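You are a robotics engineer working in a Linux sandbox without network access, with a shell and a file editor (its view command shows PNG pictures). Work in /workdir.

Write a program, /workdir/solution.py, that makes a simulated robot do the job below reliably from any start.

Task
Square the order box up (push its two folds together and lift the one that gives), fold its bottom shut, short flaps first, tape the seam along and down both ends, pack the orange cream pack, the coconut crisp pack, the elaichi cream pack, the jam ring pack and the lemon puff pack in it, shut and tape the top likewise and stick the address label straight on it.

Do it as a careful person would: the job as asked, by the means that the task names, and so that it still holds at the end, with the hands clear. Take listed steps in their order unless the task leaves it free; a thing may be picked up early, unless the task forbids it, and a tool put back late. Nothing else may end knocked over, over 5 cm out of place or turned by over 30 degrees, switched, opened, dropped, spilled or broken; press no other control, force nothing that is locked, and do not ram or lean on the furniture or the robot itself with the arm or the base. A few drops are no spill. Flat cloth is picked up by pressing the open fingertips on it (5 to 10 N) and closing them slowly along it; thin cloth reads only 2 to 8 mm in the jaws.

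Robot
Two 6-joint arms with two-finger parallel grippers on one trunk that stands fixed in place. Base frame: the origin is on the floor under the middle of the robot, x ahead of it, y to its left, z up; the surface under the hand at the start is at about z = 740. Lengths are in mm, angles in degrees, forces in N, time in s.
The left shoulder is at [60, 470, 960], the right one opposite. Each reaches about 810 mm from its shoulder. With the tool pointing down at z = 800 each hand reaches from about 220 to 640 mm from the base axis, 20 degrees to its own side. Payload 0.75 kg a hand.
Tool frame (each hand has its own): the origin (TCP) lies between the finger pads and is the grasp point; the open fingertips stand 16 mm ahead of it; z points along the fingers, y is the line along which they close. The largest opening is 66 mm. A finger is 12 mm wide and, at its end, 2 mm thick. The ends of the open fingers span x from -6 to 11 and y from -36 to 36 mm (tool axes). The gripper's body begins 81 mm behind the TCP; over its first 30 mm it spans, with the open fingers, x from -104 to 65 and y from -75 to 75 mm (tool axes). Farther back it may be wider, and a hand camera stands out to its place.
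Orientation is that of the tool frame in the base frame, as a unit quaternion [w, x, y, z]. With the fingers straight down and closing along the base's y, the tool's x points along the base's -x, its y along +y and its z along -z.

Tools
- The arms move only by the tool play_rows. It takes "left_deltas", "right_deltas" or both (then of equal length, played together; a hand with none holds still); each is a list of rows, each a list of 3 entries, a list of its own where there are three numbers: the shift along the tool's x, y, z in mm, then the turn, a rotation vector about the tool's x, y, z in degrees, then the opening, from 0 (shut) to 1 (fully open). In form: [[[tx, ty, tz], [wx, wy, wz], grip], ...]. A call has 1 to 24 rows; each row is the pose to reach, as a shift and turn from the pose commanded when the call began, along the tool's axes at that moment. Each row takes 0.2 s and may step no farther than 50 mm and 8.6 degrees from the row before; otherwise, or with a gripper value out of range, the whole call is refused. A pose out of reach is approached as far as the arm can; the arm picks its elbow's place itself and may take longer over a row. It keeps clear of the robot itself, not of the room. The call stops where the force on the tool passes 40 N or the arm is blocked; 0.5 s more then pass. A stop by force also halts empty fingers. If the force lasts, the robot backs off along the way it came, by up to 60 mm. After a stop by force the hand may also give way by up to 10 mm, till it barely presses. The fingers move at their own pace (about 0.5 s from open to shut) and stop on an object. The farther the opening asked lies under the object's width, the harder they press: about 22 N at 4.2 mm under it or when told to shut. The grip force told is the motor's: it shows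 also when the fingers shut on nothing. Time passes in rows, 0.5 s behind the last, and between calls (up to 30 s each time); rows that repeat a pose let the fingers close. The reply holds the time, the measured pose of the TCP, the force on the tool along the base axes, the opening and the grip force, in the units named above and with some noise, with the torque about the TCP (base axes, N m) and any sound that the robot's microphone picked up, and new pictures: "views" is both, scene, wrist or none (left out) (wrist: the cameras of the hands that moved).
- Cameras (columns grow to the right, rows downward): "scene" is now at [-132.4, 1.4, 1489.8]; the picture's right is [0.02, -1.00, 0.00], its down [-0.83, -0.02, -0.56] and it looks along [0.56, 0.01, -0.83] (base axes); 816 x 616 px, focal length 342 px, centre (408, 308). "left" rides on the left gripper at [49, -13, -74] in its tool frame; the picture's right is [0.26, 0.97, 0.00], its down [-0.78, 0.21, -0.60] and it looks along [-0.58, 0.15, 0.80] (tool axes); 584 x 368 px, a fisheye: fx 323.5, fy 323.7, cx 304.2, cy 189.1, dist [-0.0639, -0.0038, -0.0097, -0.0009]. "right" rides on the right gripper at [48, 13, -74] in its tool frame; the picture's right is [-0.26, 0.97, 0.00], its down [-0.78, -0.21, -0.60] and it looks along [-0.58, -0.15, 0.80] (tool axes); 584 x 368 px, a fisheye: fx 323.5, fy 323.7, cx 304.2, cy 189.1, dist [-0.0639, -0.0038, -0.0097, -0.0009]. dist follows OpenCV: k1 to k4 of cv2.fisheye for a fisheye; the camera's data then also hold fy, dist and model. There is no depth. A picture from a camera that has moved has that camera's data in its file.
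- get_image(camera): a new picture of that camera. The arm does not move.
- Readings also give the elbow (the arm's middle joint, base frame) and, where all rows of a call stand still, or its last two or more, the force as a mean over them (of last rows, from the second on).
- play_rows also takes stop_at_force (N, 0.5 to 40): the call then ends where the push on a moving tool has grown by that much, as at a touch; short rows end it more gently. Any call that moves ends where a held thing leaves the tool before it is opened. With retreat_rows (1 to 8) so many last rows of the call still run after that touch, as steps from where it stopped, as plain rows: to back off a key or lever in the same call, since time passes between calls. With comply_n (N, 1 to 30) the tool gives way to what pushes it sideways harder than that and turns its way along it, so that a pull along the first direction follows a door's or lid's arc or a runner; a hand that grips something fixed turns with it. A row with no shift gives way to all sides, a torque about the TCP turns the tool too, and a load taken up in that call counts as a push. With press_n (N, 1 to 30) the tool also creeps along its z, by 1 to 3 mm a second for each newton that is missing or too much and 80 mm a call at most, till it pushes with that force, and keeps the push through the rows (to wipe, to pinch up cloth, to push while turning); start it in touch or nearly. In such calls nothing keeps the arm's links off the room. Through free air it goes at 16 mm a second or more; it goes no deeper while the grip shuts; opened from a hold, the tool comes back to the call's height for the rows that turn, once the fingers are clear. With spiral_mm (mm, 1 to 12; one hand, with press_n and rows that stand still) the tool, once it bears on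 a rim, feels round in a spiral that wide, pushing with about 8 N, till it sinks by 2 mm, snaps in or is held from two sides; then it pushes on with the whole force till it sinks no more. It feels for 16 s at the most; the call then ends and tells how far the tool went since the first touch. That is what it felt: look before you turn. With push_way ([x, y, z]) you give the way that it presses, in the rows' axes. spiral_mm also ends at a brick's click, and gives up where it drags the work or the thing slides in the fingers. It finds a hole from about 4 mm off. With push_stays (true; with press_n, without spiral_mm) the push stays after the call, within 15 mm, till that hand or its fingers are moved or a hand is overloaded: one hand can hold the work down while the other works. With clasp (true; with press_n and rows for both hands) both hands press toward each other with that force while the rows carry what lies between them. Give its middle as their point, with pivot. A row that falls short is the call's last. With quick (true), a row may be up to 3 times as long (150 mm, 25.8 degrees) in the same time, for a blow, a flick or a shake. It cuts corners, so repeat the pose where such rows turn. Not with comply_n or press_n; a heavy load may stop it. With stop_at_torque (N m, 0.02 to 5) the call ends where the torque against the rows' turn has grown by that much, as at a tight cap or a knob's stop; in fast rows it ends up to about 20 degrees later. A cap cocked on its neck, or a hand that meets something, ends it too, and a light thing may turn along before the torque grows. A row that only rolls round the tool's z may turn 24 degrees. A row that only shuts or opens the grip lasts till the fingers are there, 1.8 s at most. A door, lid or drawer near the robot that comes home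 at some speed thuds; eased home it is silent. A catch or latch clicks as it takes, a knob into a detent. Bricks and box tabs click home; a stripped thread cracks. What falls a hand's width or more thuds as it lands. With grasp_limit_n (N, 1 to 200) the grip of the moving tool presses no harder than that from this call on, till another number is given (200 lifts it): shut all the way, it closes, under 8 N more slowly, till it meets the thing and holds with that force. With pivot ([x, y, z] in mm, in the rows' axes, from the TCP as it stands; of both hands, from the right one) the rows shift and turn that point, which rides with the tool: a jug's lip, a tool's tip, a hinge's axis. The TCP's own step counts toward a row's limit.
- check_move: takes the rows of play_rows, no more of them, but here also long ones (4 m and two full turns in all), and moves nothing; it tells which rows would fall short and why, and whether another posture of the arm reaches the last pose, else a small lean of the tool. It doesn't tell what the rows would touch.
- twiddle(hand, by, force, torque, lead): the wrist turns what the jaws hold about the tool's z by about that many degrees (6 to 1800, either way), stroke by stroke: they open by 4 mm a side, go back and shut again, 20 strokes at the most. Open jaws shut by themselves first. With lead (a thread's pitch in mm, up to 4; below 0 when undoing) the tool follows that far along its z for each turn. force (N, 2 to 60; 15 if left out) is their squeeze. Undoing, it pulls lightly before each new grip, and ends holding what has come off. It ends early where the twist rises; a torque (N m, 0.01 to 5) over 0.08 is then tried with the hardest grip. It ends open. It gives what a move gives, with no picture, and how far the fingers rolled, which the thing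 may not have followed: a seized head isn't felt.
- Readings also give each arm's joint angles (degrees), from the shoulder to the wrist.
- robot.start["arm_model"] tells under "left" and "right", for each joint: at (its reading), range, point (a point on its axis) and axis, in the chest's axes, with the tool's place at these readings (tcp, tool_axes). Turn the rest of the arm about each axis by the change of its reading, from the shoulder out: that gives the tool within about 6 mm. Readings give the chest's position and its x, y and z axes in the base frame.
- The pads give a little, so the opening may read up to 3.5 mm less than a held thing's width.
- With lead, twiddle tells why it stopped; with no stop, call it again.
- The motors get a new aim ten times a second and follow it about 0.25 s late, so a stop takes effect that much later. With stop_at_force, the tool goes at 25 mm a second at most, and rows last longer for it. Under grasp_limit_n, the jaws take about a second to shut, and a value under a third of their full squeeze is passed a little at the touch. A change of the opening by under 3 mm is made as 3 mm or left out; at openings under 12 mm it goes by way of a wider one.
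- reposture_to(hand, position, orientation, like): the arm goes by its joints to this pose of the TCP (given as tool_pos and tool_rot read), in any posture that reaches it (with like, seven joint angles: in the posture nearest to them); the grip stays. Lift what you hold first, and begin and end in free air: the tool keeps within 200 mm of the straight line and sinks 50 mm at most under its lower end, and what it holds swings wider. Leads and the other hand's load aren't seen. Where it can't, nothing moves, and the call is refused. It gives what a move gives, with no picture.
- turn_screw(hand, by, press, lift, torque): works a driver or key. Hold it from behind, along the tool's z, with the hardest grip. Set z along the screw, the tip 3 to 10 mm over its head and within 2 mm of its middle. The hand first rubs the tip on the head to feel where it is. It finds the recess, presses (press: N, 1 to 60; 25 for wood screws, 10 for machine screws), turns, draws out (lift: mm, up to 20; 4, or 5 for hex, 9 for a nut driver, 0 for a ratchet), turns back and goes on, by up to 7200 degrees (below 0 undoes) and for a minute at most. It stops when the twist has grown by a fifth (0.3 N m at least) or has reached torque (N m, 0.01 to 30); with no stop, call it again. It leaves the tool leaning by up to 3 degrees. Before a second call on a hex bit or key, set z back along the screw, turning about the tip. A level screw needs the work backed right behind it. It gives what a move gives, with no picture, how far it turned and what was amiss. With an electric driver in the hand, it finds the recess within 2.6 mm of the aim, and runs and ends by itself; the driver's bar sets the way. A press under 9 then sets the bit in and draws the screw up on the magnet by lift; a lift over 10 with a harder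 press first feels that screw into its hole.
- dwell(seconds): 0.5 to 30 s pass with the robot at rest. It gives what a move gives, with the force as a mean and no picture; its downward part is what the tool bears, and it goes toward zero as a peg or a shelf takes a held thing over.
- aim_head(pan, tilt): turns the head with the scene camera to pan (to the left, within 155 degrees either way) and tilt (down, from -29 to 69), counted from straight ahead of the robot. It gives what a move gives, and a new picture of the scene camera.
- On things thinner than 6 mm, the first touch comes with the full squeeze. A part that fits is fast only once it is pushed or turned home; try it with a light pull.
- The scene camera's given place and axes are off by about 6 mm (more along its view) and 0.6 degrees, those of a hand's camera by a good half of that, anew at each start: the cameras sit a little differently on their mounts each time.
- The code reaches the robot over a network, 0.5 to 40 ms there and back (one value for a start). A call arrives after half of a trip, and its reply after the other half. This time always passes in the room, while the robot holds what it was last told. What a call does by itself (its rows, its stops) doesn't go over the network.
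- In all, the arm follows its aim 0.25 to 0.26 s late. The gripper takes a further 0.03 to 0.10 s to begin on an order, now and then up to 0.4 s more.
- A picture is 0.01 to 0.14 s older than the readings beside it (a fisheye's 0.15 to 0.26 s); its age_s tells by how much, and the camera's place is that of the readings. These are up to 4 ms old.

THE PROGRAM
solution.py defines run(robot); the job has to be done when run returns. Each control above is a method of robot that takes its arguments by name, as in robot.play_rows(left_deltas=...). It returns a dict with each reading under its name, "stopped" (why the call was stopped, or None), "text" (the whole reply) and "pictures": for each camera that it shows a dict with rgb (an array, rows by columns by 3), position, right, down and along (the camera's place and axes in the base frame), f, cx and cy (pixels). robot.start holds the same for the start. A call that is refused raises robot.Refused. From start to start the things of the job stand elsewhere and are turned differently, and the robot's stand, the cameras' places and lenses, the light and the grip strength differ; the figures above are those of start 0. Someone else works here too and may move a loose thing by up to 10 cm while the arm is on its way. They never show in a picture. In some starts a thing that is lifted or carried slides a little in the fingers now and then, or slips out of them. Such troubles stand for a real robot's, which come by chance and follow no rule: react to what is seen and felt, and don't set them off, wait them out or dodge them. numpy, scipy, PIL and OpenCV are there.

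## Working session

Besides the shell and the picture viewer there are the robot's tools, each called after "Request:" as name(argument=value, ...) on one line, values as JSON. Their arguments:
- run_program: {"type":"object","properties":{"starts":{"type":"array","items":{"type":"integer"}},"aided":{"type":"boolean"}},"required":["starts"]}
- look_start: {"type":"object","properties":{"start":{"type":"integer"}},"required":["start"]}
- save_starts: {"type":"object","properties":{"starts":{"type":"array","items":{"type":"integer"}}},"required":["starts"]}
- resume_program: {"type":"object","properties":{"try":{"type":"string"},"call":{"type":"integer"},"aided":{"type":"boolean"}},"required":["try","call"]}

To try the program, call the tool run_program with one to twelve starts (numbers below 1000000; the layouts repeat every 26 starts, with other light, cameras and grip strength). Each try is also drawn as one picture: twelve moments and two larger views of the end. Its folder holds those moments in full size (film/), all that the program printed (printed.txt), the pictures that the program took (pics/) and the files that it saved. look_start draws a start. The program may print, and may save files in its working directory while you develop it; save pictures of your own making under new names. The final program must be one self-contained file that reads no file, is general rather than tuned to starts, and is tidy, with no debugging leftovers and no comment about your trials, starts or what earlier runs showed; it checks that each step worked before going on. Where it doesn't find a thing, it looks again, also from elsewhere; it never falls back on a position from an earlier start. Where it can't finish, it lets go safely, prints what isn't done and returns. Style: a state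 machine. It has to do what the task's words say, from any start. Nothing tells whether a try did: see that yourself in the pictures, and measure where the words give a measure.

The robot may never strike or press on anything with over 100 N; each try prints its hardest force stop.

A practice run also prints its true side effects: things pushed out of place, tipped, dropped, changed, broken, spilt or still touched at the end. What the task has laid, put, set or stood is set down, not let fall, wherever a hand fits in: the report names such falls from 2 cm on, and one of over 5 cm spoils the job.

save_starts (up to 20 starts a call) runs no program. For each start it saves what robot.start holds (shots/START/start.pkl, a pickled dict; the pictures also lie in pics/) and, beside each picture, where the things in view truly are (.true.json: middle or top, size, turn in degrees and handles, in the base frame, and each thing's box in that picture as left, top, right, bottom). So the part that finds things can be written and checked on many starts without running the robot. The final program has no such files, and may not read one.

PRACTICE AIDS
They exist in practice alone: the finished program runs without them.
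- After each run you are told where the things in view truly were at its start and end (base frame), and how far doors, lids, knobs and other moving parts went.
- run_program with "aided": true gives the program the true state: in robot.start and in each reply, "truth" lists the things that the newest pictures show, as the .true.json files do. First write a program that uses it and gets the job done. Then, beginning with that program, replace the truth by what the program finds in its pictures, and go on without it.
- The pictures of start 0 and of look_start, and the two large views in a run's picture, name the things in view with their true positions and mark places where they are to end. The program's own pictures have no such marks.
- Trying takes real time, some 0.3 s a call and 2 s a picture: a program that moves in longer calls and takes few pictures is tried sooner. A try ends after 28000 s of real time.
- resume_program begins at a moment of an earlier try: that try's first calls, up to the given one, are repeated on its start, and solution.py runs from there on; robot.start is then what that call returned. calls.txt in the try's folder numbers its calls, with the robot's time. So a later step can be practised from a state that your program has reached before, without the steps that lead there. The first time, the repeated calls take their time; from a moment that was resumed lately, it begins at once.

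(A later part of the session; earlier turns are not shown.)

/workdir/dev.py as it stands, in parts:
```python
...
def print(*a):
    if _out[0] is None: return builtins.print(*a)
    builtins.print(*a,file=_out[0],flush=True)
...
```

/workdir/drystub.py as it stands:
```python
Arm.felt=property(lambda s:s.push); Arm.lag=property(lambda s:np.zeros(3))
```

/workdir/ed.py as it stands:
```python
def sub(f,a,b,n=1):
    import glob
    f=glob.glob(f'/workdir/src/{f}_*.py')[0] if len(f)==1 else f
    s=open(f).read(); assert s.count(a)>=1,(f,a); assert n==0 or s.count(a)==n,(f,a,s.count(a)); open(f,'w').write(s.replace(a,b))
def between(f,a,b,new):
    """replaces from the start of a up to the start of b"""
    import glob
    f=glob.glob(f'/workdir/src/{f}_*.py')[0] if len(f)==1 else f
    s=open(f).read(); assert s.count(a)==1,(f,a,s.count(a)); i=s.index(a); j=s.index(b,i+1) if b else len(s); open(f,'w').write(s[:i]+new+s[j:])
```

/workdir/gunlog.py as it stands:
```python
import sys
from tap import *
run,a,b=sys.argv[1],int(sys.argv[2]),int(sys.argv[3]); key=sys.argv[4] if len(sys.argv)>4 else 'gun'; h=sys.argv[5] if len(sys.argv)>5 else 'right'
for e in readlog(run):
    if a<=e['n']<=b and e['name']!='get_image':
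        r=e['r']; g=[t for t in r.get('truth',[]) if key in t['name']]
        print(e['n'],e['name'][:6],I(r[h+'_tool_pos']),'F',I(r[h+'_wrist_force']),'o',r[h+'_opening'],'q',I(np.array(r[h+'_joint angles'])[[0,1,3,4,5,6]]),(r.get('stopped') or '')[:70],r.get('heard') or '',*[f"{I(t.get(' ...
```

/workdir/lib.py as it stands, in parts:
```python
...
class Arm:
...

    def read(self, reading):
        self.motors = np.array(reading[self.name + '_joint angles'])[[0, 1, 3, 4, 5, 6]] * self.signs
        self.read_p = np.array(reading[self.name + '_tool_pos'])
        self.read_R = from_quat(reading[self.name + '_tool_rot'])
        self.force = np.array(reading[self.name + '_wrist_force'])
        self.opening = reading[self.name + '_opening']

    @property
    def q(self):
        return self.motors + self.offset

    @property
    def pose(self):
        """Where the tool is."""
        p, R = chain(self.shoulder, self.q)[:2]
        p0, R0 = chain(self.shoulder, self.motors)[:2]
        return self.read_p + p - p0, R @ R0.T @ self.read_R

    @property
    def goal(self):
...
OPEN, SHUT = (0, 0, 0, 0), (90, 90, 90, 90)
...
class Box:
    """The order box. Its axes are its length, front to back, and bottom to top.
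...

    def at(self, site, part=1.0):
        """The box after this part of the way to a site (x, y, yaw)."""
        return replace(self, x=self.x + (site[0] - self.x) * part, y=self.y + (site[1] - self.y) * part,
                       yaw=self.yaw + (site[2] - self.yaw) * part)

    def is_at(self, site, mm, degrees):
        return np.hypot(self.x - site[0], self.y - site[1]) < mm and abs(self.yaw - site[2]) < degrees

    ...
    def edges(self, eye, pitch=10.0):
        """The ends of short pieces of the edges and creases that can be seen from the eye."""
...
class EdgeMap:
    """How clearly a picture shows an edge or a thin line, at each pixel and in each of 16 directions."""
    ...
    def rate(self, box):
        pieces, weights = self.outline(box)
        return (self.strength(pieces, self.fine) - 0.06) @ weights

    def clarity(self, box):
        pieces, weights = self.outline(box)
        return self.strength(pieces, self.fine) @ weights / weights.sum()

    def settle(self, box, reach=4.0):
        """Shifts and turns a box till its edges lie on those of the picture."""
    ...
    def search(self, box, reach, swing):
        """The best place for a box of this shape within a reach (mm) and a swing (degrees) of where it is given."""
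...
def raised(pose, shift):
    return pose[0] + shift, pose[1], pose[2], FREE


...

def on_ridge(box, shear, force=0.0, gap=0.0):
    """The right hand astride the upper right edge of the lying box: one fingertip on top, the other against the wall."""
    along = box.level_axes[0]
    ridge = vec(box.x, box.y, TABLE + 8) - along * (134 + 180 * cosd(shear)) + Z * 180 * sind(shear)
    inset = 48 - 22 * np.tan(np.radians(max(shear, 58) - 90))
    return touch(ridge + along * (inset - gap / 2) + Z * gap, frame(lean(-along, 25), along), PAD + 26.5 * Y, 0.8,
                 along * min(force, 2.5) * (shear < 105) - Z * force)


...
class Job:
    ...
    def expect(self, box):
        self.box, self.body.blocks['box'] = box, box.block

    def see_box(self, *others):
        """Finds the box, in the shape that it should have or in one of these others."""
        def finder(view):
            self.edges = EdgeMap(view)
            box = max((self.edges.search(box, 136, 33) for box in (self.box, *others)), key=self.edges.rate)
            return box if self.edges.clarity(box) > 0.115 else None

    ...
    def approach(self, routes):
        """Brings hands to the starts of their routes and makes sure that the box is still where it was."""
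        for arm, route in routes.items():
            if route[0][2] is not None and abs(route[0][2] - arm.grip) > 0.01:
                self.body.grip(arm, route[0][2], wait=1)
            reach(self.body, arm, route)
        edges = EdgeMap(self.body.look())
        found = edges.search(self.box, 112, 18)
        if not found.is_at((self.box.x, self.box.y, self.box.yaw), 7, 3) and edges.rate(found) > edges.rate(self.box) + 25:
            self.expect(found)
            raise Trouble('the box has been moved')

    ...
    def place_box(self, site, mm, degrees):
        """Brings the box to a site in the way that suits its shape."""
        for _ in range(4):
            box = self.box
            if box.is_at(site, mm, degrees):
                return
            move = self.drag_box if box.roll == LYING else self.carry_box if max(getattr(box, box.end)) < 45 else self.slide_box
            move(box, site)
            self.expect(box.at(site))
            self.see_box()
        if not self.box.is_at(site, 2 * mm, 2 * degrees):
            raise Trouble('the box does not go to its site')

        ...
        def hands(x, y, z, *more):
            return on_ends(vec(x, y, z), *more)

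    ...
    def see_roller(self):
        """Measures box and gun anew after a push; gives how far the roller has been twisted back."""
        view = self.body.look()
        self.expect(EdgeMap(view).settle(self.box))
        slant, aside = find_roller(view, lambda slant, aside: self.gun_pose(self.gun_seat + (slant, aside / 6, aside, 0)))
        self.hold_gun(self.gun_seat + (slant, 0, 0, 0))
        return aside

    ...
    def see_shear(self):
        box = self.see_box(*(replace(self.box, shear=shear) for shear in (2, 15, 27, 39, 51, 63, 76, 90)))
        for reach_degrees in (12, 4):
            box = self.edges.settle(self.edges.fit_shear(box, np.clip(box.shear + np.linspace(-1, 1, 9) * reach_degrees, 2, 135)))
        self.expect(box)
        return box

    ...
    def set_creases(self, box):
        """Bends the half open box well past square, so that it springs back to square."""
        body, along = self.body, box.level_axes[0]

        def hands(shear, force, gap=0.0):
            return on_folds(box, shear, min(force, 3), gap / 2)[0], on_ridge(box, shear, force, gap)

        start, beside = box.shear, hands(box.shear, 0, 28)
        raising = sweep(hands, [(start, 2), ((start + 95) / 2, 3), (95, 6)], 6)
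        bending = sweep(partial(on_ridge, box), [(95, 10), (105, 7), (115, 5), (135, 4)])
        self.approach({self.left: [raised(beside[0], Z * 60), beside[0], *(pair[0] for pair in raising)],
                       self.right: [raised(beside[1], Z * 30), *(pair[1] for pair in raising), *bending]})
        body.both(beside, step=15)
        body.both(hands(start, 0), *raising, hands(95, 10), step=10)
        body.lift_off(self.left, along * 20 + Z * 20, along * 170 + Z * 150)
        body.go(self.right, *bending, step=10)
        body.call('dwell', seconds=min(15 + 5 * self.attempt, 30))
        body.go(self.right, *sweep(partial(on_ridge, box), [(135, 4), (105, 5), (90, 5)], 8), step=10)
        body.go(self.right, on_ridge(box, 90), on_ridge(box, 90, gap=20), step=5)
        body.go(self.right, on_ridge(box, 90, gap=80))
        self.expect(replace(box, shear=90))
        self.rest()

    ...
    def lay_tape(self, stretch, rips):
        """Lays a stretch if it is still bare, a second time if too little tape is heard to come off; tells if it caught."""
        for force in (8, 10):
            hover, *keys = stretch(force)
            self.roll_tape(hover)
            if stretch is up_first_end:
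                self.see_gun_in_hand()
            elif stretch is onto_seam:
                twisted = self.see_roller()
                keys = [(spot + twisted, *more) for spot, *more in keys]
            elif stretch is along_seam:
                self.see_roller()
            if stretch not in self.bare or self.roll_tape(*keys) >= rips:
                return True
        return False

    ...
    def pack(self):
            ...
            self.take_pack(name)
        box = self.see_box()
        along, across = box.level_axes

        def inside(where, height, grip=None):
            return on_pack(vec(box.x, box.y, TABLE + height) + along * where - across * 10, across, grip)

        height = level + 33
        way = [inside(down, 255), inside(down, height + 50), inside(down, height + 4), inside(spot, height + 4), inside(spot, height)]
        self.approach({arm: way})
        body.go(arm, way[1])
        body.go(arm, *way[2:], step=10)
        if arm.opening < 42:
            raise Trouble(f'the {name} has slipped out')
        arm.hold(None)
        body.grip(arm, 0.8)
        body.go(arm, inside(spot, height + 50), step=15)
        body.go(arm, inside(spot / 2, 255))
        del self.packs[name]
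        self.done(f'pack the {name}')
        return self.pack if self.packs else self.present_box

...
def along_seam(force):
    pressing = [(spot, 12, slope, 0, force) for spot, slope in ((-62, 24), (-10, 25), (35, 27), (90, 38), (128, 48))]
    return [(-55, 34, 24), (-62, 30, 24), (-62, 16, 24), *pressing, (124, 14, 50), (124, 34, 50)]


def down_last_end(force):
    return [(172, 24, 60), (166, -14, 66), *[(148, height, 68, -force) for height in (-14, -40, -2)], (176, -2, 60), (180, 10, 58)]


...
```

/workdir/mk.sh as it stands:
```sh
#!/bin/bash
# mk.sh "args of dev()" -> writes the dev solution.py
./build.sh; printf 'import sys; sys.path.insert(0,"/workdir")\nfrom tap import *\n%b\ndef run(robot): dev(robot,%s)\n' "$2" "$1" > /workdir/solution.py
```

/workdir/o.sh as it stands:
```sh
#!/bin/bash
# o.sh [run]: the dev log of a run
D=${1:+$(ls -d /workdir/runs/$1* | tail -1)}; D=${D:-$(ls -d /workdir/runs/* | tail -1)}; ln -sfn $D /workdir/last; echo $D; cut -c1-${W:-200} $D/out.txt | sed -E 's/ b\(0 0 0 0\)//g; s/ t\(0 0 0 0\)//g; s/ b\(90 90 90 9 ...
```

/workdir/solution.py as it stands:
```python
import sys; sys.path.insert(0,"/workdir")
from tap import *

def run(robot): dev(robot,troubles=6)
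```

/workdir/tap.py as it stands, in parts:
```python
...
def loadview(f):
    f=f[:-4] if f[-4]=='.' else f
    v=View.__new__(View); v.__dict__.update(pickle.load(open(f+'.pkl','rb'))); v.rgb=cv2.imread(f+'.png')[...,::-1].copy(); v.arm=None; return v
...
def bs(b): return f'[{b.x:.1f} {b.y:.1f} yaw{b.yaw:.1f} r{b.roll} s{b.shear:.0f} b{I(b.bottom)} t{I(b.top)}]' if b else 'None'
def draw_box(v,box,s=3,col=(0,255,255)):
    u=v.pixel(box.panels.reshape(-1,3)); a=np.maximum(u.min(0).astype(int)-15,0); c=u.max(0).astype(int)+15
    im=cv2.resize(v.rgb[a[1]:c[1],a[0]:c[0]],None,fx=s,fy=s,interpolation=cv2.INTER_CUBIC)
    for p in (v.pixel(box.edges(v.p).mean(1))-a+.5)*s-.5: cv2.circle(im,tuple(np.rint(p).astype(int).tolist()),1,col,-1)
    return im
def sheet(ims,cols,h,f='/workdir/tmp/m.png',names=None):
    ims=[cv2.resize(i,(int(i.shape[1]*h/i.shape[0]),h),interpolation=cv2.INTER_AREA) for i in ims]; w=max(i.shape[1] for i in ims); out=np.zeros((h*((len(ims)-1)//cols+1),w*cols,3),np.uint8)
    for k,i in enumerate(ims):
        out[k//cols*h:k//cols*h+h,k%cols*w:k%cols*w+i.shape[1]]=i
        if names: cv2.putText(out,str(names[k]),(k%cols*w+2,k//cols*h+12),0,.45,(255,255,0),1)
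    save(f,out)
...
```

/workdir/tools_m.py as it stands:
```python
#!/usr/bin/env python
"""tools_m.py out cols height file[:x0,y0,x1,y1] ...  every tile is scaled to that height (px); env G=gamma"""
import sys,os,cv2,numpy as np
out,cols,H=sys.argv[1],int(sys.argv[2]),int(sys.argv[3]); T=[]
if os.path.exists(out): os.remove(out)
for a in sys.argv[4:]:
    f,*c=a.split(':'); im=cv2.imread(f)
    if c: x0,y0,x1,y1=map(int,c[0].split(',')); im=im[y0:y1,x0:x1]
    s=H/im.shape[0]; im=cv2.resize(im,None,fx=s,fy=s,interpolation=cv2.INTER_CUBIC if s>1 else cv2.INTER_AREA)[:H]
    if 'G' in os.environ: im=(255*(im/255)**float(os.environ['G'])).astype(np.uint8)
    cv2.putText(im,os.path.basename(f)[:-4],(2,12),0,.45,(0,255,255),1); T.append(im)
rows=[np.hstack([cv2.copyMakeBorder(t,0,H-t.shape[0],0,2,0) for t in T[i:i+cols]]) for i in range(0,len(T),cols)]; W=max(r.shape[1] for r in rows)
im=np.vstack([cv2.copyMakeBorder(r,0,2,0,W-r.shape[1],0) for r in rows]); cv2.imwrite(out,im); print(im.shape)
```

```bash
cd /workdir && ls runs/086_start4/p | grep png | sed -n '30,48p' | tr '\n' ' '; python gunlog.py 086_start4 291 312 | cut -c1-170 | grep " y" | head -3; ./tools_m.py tmp/m.png 2 450 runs/086_start4/p/297_scene.png:400,150,816,480 runs/086_start4/film/$(ls runs/086_start4/film | tail -1)
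```

```text
073_scene.png 075_scene.png 081_right.png 107_scene.png 109_scene.png 119_scene.png 124_scene.png 129_scene.png 150_scene.png 157_scene.png 173_scene.png 175_scene.png 184_scene.png 197_scene.png 199_scene.png 208_scene.png 217_scene.png 219_scene.png 231_scene.png (452, 1291, 3)
```

View /workdir/tmp/m.png

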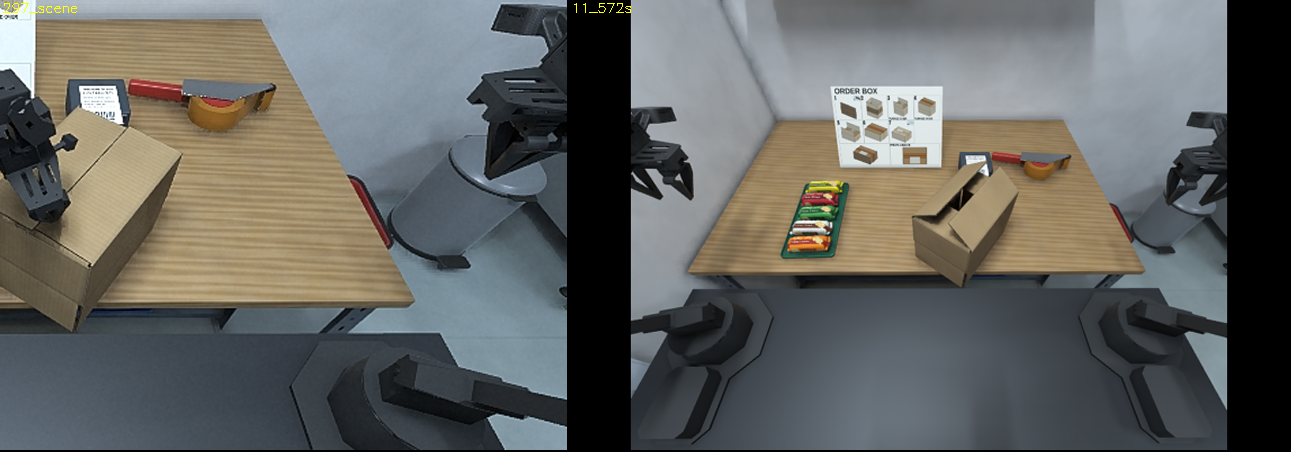

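```bash
cd /workdir && cat inhand.py; python inhand.py 086_start2 085_start2 086_start4 086_start6 086_start5 2>&1 | cut -c1-170 | head -70
```

```text
import sys,glob
from tap import *
def series(run):
    L=readlog(run); snaps=sorted(glob.glob(f'/workdir/runs/{run}/snap/*.pkl'),key=lambda f:int(f.split('/')[-1][:-4])); job=pickle.load(open(snaps[1],'rb'))[0]; a=job.right; out=[]
    for e in L:
        r=e['r']
        if 'right_tool_pos' not in r or e['n']<2: continue
        g=[t for t in r.get('truth',[]) if 'gun' in t['name']]
        if g and 15<r['right_opening']<28:
            a.read(r); p,R=a.pose; c=np.array(g[0]['centre']); h=np.array(g[0]['handles'][0]); d=unit(c-h)@R; m=(c-p)@R
            if np.linalg.norm(m)<110: out.append((e['n'],e['name'][:4],m,np.degrees(np.arctan2(d[2],-d[0])),np.degrees(np.arcsin(d[1]))-10.7,r['right_opening'],r['right_finger_force'],g[0]['tilt'],r['time']))
    return out
if __name__=='__main__':
    for run in sys.argv[1:]:
        S=series(run); print(run); last=None; s=''
        for n,nm,m,sl,yw,o,f,t,tm in S:
            if last is None or n-last[0]>6 or abs(sl-last[1])>2.2 or abs(yw-last[2])>2.5 or np.linalg.norm(m-last[3])>5:
                s+=('\n' if last and n-prev>6 else ' ')+f'{n}{I(m)}s{sl:.0f}y{yw:.0f}t{t:.0f}'; last=(n,sl,yw,m)
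            else: last=(n,)+last[1:]
            prev=n
        print(s,f'F{f}')
086_start2
 90(-59 18 22)s30y-1t0 91(-57 19 27)s35y-0t6 100(-59 18 24)s32y-1t3
431(-58 17 19)s30y-1t0 432(-58 17 23)s33y-2t4 439(-51 19 21)s34y-1t34 441(-50 15 25)s34y-1t92 447(-49 20 26)s35y3t92 448(-47 30 24)s36y12t92 451(-50 22 28)s37y5t93 458(-5
565(-58 18 19)s30y-0t0 566(-57 18 24)s34y-1t4 573(-51 20 22)s34y-1t34 575(-50 16 25)s34y-1t92 598(-55 8 24)s32y-8t92 600(-56 4 23)s31y-11t92 610(-56 6 14)s25y-9t107 614(-
670(-59 18 19)s30y-0t0 671(-59 18 23)s33y-1t4 675(-54 18 30)s38y-1t19 678(-48 20 29)s38y-1t37 680(-48 16 33)s37y-0t94 704(-51 9 30)s34y-6t91 705(-53 5 29)s33y-10t91 715(-
773(-59 17 19)s30y-1t0 774(-57 18 23)s34y-1t4 778(-53 18 28)s37y-0t19 781(-48 20 27)s36y-0t36 783(-47 16 31)s37y-0t94 806(-49 12 30)s35y-3t90 808(-52 5 29)s33y-10t91 817(
1134(-59 17 19)s30y-1t0 1135(-58 18 23)s34y-1t4 1142(-52 19 22)s34y-1t34 1150(-50 17 26)s34y-0t91 1151(-50 20 26)s35y3t91 1152(-48 31 25)s35y12t91 1155(-52 23 27)s35y5t91
1276(-60 19 20)s30y0t0 1277(-59 19 23)s34y-0t4
1300(-60 17 20)s30y-1t0 1301(-58 17 24)s34y-1t4 1308(-52 19 22)s34y-2t34 1311(-53 16 28)s34y-1t91 1332(-58 14 30)s35y-2t91 1334(-59 7 29)s33y-8t92 1345(-63 6 22)s28y-7t10
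1404(-58 18 19)s30y-1t0 1405(-57 18 23)s34y-1t4 1411(-52 20 27)s36y-1t37 1413(-47 18 28)s37y-0t37 1422(-49 17 33)s37y-0t91 1438(-52 11 31)s35y-4t91 1440(-54 3 31)s35y-11t
1508(-59 18 19)s30y-1t0 1509(-58 18 23)s34y-1t4
1532(-59 17 19)s30y-1t0 1533(-58 18 24)s34y-0t4 1540(-51 20 21)s34y-1t34 1543(-50 16 26)s34y-1t91 1566(-56 9 26)s33y-7t91 1568(-57 6 26)s33y-10t91 1577(-58 7 20)s28y-7t10
085_start2
 88(-51 20 17)s30y1t0 89(-51 19 19)s33y0t4
275(-54 17 17)s30y-1t0 276(-53 17 21)s34y-2t4 285(-47 20 18)s34y-1t34 288(-46 16 23)s34y-1t87 294(-46 19 22)s34y2t91 295(-43 28 22)s36y11t92 298(-47 22 24)s36y5t93 300(-4
410(-56 18 18)s30y-0t0 411(-55 18 22)s34y-1t4 420(-50 20 20)s34y-0t34 423(-48 16 23)s34y-1t86 446(-53 9 23)s32y-7t91 457(-53 8 10)s23y-7t108 462(-53 10 21)s32y-5t89 465(-
509(-52 14 15)s30y-3t0 510(-52 15 19)s34y-1t4 519(-48 20 16)s33y-1t33 521(-44 17 17)s34y-1t34 523(-47 16 24)s34y-0t88 527(-52 17 29)s35y0t91 546(-58 4 28)s33y-10t94 557(-
615(-56 18 17)s30y-0t0 616(-55 18 21)s34y-1t4 626(-48 20 20)s34y-1t34 629(-47 16 23)s34y-1t86 652(-51 9 24)s33y-7t91 663(-52 8 11)s24y-7t108 664(-54 11 9)s22y-2t116 667(-
721(-55 18 18)s30y-1t0 722(-55 18 21)s34y-0t4 732(-49 20 19)s34y-0t34 734(-46 16 21)s34y-1t60 755(-51 10 24)s34y-5t92 759(-53 7 24)s32y-8t92 768(-60 9 18)s29y-4t116 774(-
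827(-54 17 17)s30y-1t0 828(-52 18 21)s35y-1t4 838(-47 20 19)s34y-1t34 841(-45 16 22)s34y-0t86 864(-50 9 23)s33y-7t90 877(-49 8 12)s24y-7t110 878(-52 13 9)s22y-4t106 881(-
086_start4
 87(-53 6 16)s30y-1t0 88(-51 5 20)s34y-2t4 91(-45 8 17)s34y-1t1
280(-45 12 12)s30y-1t0 281(-43 12 16)s34y-1t4 286(-41 11 21)s34y-0t34 287(-49 5 20)s34y-1t34 288(-59 8 21)s35y-0t35 289(-63 17 21)s34y-1t34 F32.8
086_start6
 89(-52 15 20)s30y-2t0 90(-49 15 25)s35y-1t5 94(-49 19 22)s36y-0t24 99(-48 18 20)s34y-1t4
294(-53 17 16)s30y-0t0 295(-52 18 20)s34y-0t4 302(-54 13 22)s34y-1t34 310(-55 18 22)s34y2t91 311(-52 28 22)s35y11t92 314(-57 21 25)s36y5t92 321(-58 17 25)s34y1t92 322(-58
426(-54 15 16)s30y-3t0 427(-53 16 20)s34y-2t4 434(-55 12 23)s34y-2t34 457(-53 18 22)s32y2t90 458(-51 23 22)s33y6t90 464(-54 16 26)s33y1t91 468(-54 14 27)s33y-2t91 469(-57
538(-53 18 16)s30y-0t0 539(-52 18 20)s34y-0t4 546(-54 13 22)s34y-0t34 570(-52 20 23)s33y5t90 575(-50 24 22)s32y8t89 577(-53 17 25)s33y1t91 578(-54 14 26)s33y-2t91 582(-57
652(-53 18 16)s30y-0t0 653(-52 18 20)s34y-1t4 660(-55 12 22)s34y-1t34 678(-54 16 25)s34y-0t91 685(-56 8 26)s32y-7t91 689(-57 5 27)s32y-10t91 696(-60 8 16)s25y-6t113 700(-
754(-53 18 16)s30y-0t0 755(-51 18 20)s34y-0t4 762(-54 13 21)s34y-1t34 784(-53 15 27)s34y-1t91 787(-55 8 26)s33y-8t91 798(-58 8 21)s31y-7t105 799(-58 10 13)s26y-7t112 801(
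856(-55 18 17)s30y-1t0 857(-54 18 20)s34y-1t4 864(-56 13 22)s33y-1t34 887(-55 14 28)s33y-2t91 889(-58 7 27)s32y-8t92 901(-61 10 13)s26y-7t108 906(-62 9 22)s32y-4t89 910(-
086_start5
 89(-46 16 20)s30y-1t0 90(-45 16 27)s36y-0t7 99(-44 17 25)s34y-0t3 101(-45 17 22)s30y-0t0
282(-48 16 19)s30y-0t0 283(-48 17 23)s34y-0t4 291(-53 18 24)s34y-1t34 299(-51 29 20)s35y9t92 302(-53 25 22)s36y6t92 309(-54 19 20)s33y-1t90 310(-55 17 21)s34y-4t89 330(-5
```

```bash
cd /workdir && ./o.sh 086_start19 | grep -A12 "== .* check_tape try0 t=1" | cut -c1-190; grep -h "see_box" runs/086_start*/out.txt | grep -oE "r[0-9]+ s[0-9]+ b\([^)]*\) t\([^)]*\)\] c0\.[0-9]+" | sed -E 's/ s[0-9]+//; s/\(([0-9-]+) [^)]*\)/\1/g' | sort | uniq -c | awk '{k=$2" "$3" "$4; a[k]=a[k]" "$5"x"$1} END{for(k in a) print k, a[k]}' | sed 's/c0\.//g' | sort
```

```text
== 765 check_tape try0 t=1169 real=914 [372.2 -129.6 yaw142.1 r0 s92 B T]
    797 see_box [370.9 -127.3 yaw142.1 r0 s90 B T] c0.13 T[372.5 -129.5 yaw142.1 r0 s92 B T]
  !! 806 Tape is missing: along seam, down last end
== 806 tape_seam try1 t=1217 real=943 [372.5 -129.5 yaw142.1 r0 s92 B T]
    808 see_box [370.2 -127.3 yaw141.8 r0 s90 B T] c0.15 T[372.5 -129.5 yaw142.1 r0 s92 B T]
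    817 see_gun (594 -472 768) 20.8 T?
      823 fit tape (599 -467 768) 22 share 0.41 off (6 3 0)
  !! at tape_seam:1791/see_box:1316/seek:1303
  !! 834 tape_seam: the box is not to be seen
== 834 tape_seam try2 t=1246 real=967 [372.2 -129.6 yaw142.1 r0 s92 B T]
  !! at tape_seam:1784/see_box:1316/seek:1303
  !! 872 tape_seam: the box is not to be seen
== 874 tape_seam try3 t=1293 real=1007 [372.2 -129.6 yaw142.1 r0 s92 B T]
r0 b90 t0]  13x6 14x5 15x5 16x11 17x8 18x6 19x1 20x3
r0 b90 t90]  13x1 14x7 15x4 17x1 18x6 19x3
r180 b0 t0]  14x2 16x1 17x8 18x3 20x4 21x6 22x1 23x1
r180 b90 t0]  13x4 14x8 15x5 16x13 17x8 18x16
r90 b0 t0]  15x5 16x2 17x7 18x5 19x5 20x6 21x8
```

```bash
cd /workdir && ls runs/086_start19/p/8[0-4]*.png | tr '\n' ' '; cat > tmp/t1.py <<'E'
import sys; sys.path.insert(0,'/workdir')
from tap import *
ims=[]
for n in (808,834):
    v=loadview(f'runs/086_start19/p/{n}_scene'); e=EdgeMap(v); b=e.search(v.box,136,33); print(n,bs(b),e.clarity(b),e.rate(b)); ims.append(draw_box(v,b))
sheet(ims,2,500)
E
python tmp/t1.py
```

```text
runs/086_start19/p/802_right.png runs/086_start19/p/808_scene.png runs/086_start19/p/814_scene.png runs/086_start19/p/817_scene.png runs/086_start19/p/823_right.png runs/086_start19/p/834_scene.png runs/086_start19/p/849_scene.png 808 [370.2 -127.3 yaw141.8 r0 s90 b(90 90 90 90) t(90 90 90 90)] 0.14607754438019072 50.56258927913693
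834 [370.2 -127.3 yaw141.1 r0 s90 b(90 90 90 90) t(90 90 90 90)] 0.10383500547676884 26.142638531147323
```

View /workdir/tmp/m.png

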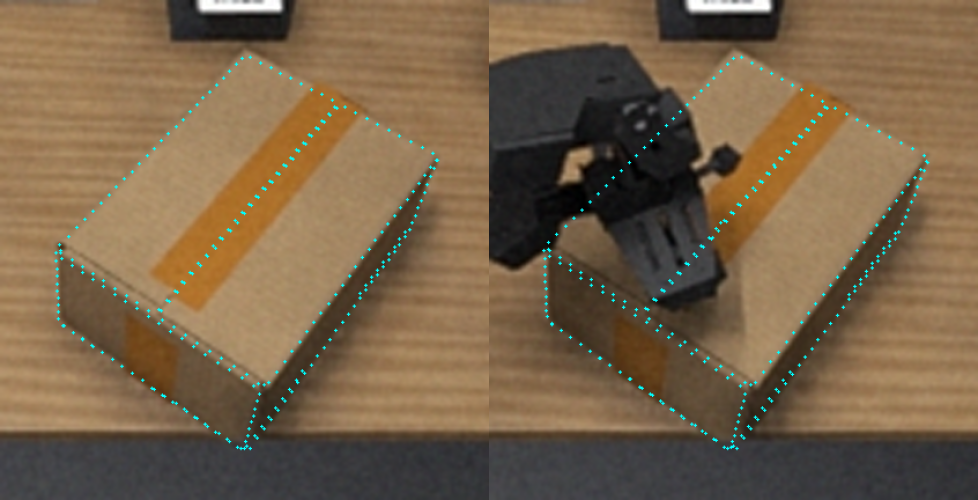

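```bash
cd /workdir && cat > tmp/t1.py <<'E'
import sys; sys.path.insert(0,'/workdir')
from tap import *
for f in ('086_start0/p/178_scene',):
    v=loadview('runs/'+f); e=EdgeMap(v)
    for b in (Box(380,-110,140,0,90,SHUT,SHUT),Box(380,-110,140,180,90,SHUT),Box(380,40,90,0,90,SHUT),Box(405,-45,90,90,90),Box(405,-45,90,90,2),Box(400,60,90,0,90,SHUT,SHUT)):
        r=e.search(b,136,33); print(bs(r),round(e.clarity(r),3),round(e.clarity(e.settle(b)),3))
E
python tmp/t1.py
```

```text
[491.3 -94.0 yaw165.4 r0 s90 b(90 90 90 90) t(90 90 90 90)] 0.037 0.012
[508.8 -87.0 yaw173.0 r180 s90 b(90 90 90 90) t(0 0 0 0)] 0.036 0.018
[261.2 101.7 yaw90.3 r0 s90 b(90 90 90 90) t(0 0 0 0)] 0.048 0.02
[278.8 -94.6 yaw90.6 r90 s90 b(0 0 0 0) t(0 0 0 0)] 0.05 0.029
[364.0 -142.5 yaw90.0 r90 s2 b(0 0 0 0) t(0 0 0 0)] 0.068 0.033
[311.6 143.6 yaw90.3 r0 s90 b(90 90 90 90) t(90 90 90 90)] 0.083 0.012
```

```bash
cd /workdir && python - <<'E'
from ed import *
sub('g',"def on_ridge(box, shear, force=0.0, gap=0.0):","def on_ridge(box, shear, force=0.0, gap=0.0, lift=0.0):")
sub('g',"ridge + along * (inset - gap / 2) + Z * gap,","ridge + along * (inset - gap) + Z * lift,")
sub('h',"on_ridge(box, shear, force, gap)\n","on_ridge(box, shear, force, gap, gap / 8)\n")
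sub('h',"hands(box.shear, 0, 28)","hands(box.shear, 0, 32)")
sub('h',"[raised(beside[1], Z * 30), *(pair[1]","[raised(beside[1], Z * 50), beside[1], *(pair[1]")
sub('h',"""on_ridge(box, 90), on_ridge(box, 90, gap=20), step=5)
        body.go(self.right, on_ridge(box, 90, gap=80))""","""on_ridge(box, 90), on_ridge(box, 90, 0, 20, 8), step=5)
        body.go(self.right, on_ridge(box, 90, 0, 30, 80))""")
sub('h',"""            self.expect(box.at(site))
            self.see_box()
""","""            self.expect(box.at(site))
            self.see_shear() if box.roll == LYING else self.see_box()
""")
sub('h',"""            return box if self.edges.clarity(box) > 0.115 else None""","""            return box if self.edges.clarity(box) > (0.075 if box.is_at(self.box.site, 15, 4) else 0.115) else None""")
sub('h',"found.is_at((self.box.x, self.box.y, self.box.yaw), 7, 3)","found.is_at(self.box.site, 7, 3)")
sub('e','''    def at(self, site, part=1.0):''','''    @property
    def site(self):
        return self.x, self.y, self.yaw

    def at(self, site, part=1.0):''')
sub('h',"way = [inside(down, 255),","way = [inside(max(down, -10), 255),")
sub('h',"body.go(arm, inside(spot / 2, 255))","body.go(arm, inside(max(spot, -10), 255))")
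sub('h',"""        for force in (8, 10):
            hover, *keys = stretch(force)""","""        for again in (0, 1):
            hover, *keys = stretch(8 + 2 * again)""")
sub('h',"""                self.see_roller()
            if stretch not in""","""                self.see_roller()
            else:                                       # a weak grip lets the roller hang lower
                keys = [(spot, height + min(10 * (self.attempt + again), 20) * (height > -20), *more) for spot, height, *more in keys]
            if stretch not in""")
sub('h',"(90, 38), (128, 48))]","(90, 38), (137, 48))]")
sub('h',"*pressing, (124, 14, 50), (124, 34, 50)]","*pressing, (130, 16, 50), (126, 36, 50)]")
sub('h',"""    return [(172, 24, 60), (166, -14, 66), *[(148, height, 68, -force) for height in (-14, -40, -2)], (176, -2, 60), (180, 10, 58)]""",
"""    return [(172, 28, 60), (166, -2, 66), *[(148, height, 68, -force) for height in (-2, -28)], (176, -28, 60), (180, 0, 58)]""")
E
./mk.sh "troubles=6"; for s in 0 5; do Q=1 python dry2.py $s 1 2>&1 | tail -20; done
```

```text
The box is packed, taped and labelled.
  !! 890 The box is packed, taped and labelled.
END 890 t=1744 real=10
LOW ('hands', 'tape_seam') (8, 'tape_seam:1811/lay_tape:1783/roll_tape:1554', ['(367 6 932)', '(179 108 1032)'])
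LOW ('pitch', 'tape_seam') (5, 'tape_seam:1808/glide:344', ['(358 6 844)', '(389 -163 1100)'])
LOW ('torque', 'tape_seam') (-106, 'tape_seam:1811/lay_tape:1783/roll_tape:1554', ['(367 6 932)', '(171 110 1044)'])
LOW ('table', 'check_tape') (-26, 'check_tape:1817/put_gun_aside:1523/put_gun:1512/glide:344', ['(254 519 1101)', '(550 -512 770)'])
LOW ('pitch', 'check_tape') (5, 'check_tape:1817/put_gun_aside:1523/put_gun:1506/turn_gun:1533', ['(254 519 1101)', '(434 1 1221)'])
LOW ('feeder', 'take_label') (-20, 'take_label:1919', ['(254 519 1101)', '(628 -188 848)'])
LOW ('table', 'return_gun') (-2, 'return_gun:1956/put_gun:1512/glide:344', ['(254 519 1101)', '(397 -294 766)'])
The box is packed, taped and labelled.
  !! 917 The box is packed, taped and labelled.
END 917 t=1793 real=11
LOW ('feeder', 'park_gun') (0, 'park_gun:1588/take_gun:1464/glide:344', ['(257 520 1106)', '(414 -241 837)'])
LOW ('pitch', 'stand_bottom_up') (4, 'stand_bottom_up:1662/roll_box:1430/approach_both:1357/approach:1349', ['(417 136 903)', '(570 -459 1007)'])
LOW ('hands', 'tape_seam') (10, 'tape_seam:1811/lay_tape:1783/roll_tape:1554', ['(380 11 932)', '(189 100 1034)'])
LOW ('pitch', 'tape_seam') (2, 'tape_seam:1808/glide:344', ['(371 4 843)', '(379 -178 1096)'])
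LOW ('torque', 'tape_seam') (-104, 'tape_seam:1811/lay_tape:1783/roll_tape:1554', ['(371 4 843)', '(135 106 976)'])
LOW ('table', 'check_tape') (-31, 'check_tape:1817/put_gun_aside:1523/put_gun:1512/glide:344', ['(254 519 1101)', '(550 -512 770)'])
LOW ('feeder', 'take_label') (-21, 'take_label:1919', ['(254 519 1101)', '(578 -188 844)'])
LOW ('feeder', 'return_gun') (-2, 'return_gun:1956/put_gun:1512/glide:344', ['(254 519 1101)', '(411 -242 773)'])
```

```bash
cd /workdir && python - <<'E'
from ed import *
sub('h',"""            else:                                       # a weak grip lets the roller hang lower
                keys = [(spot, height + min(10 * (self.attempt + again), 20) * (height > -20), *more) for spot, height, *more in keys]
""","""            else:                                       # the weaker the grip, the lower the roller hangs
                higher = (0, 12, 20)[(self.attempt + again) % 3]
                keys[:2] = [(spot, height + higher, *more) for spot, height, *more in keys[:2]]
""")
E
./mk.sh "troubles=6"; Q=1 python dry2.py 2 1 2>&1 | head -3
```

```text
The box is packed, taped and labelled.
  !! 896 The box is packed, taped and labelled.
END 896 t=1760 real=10
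```

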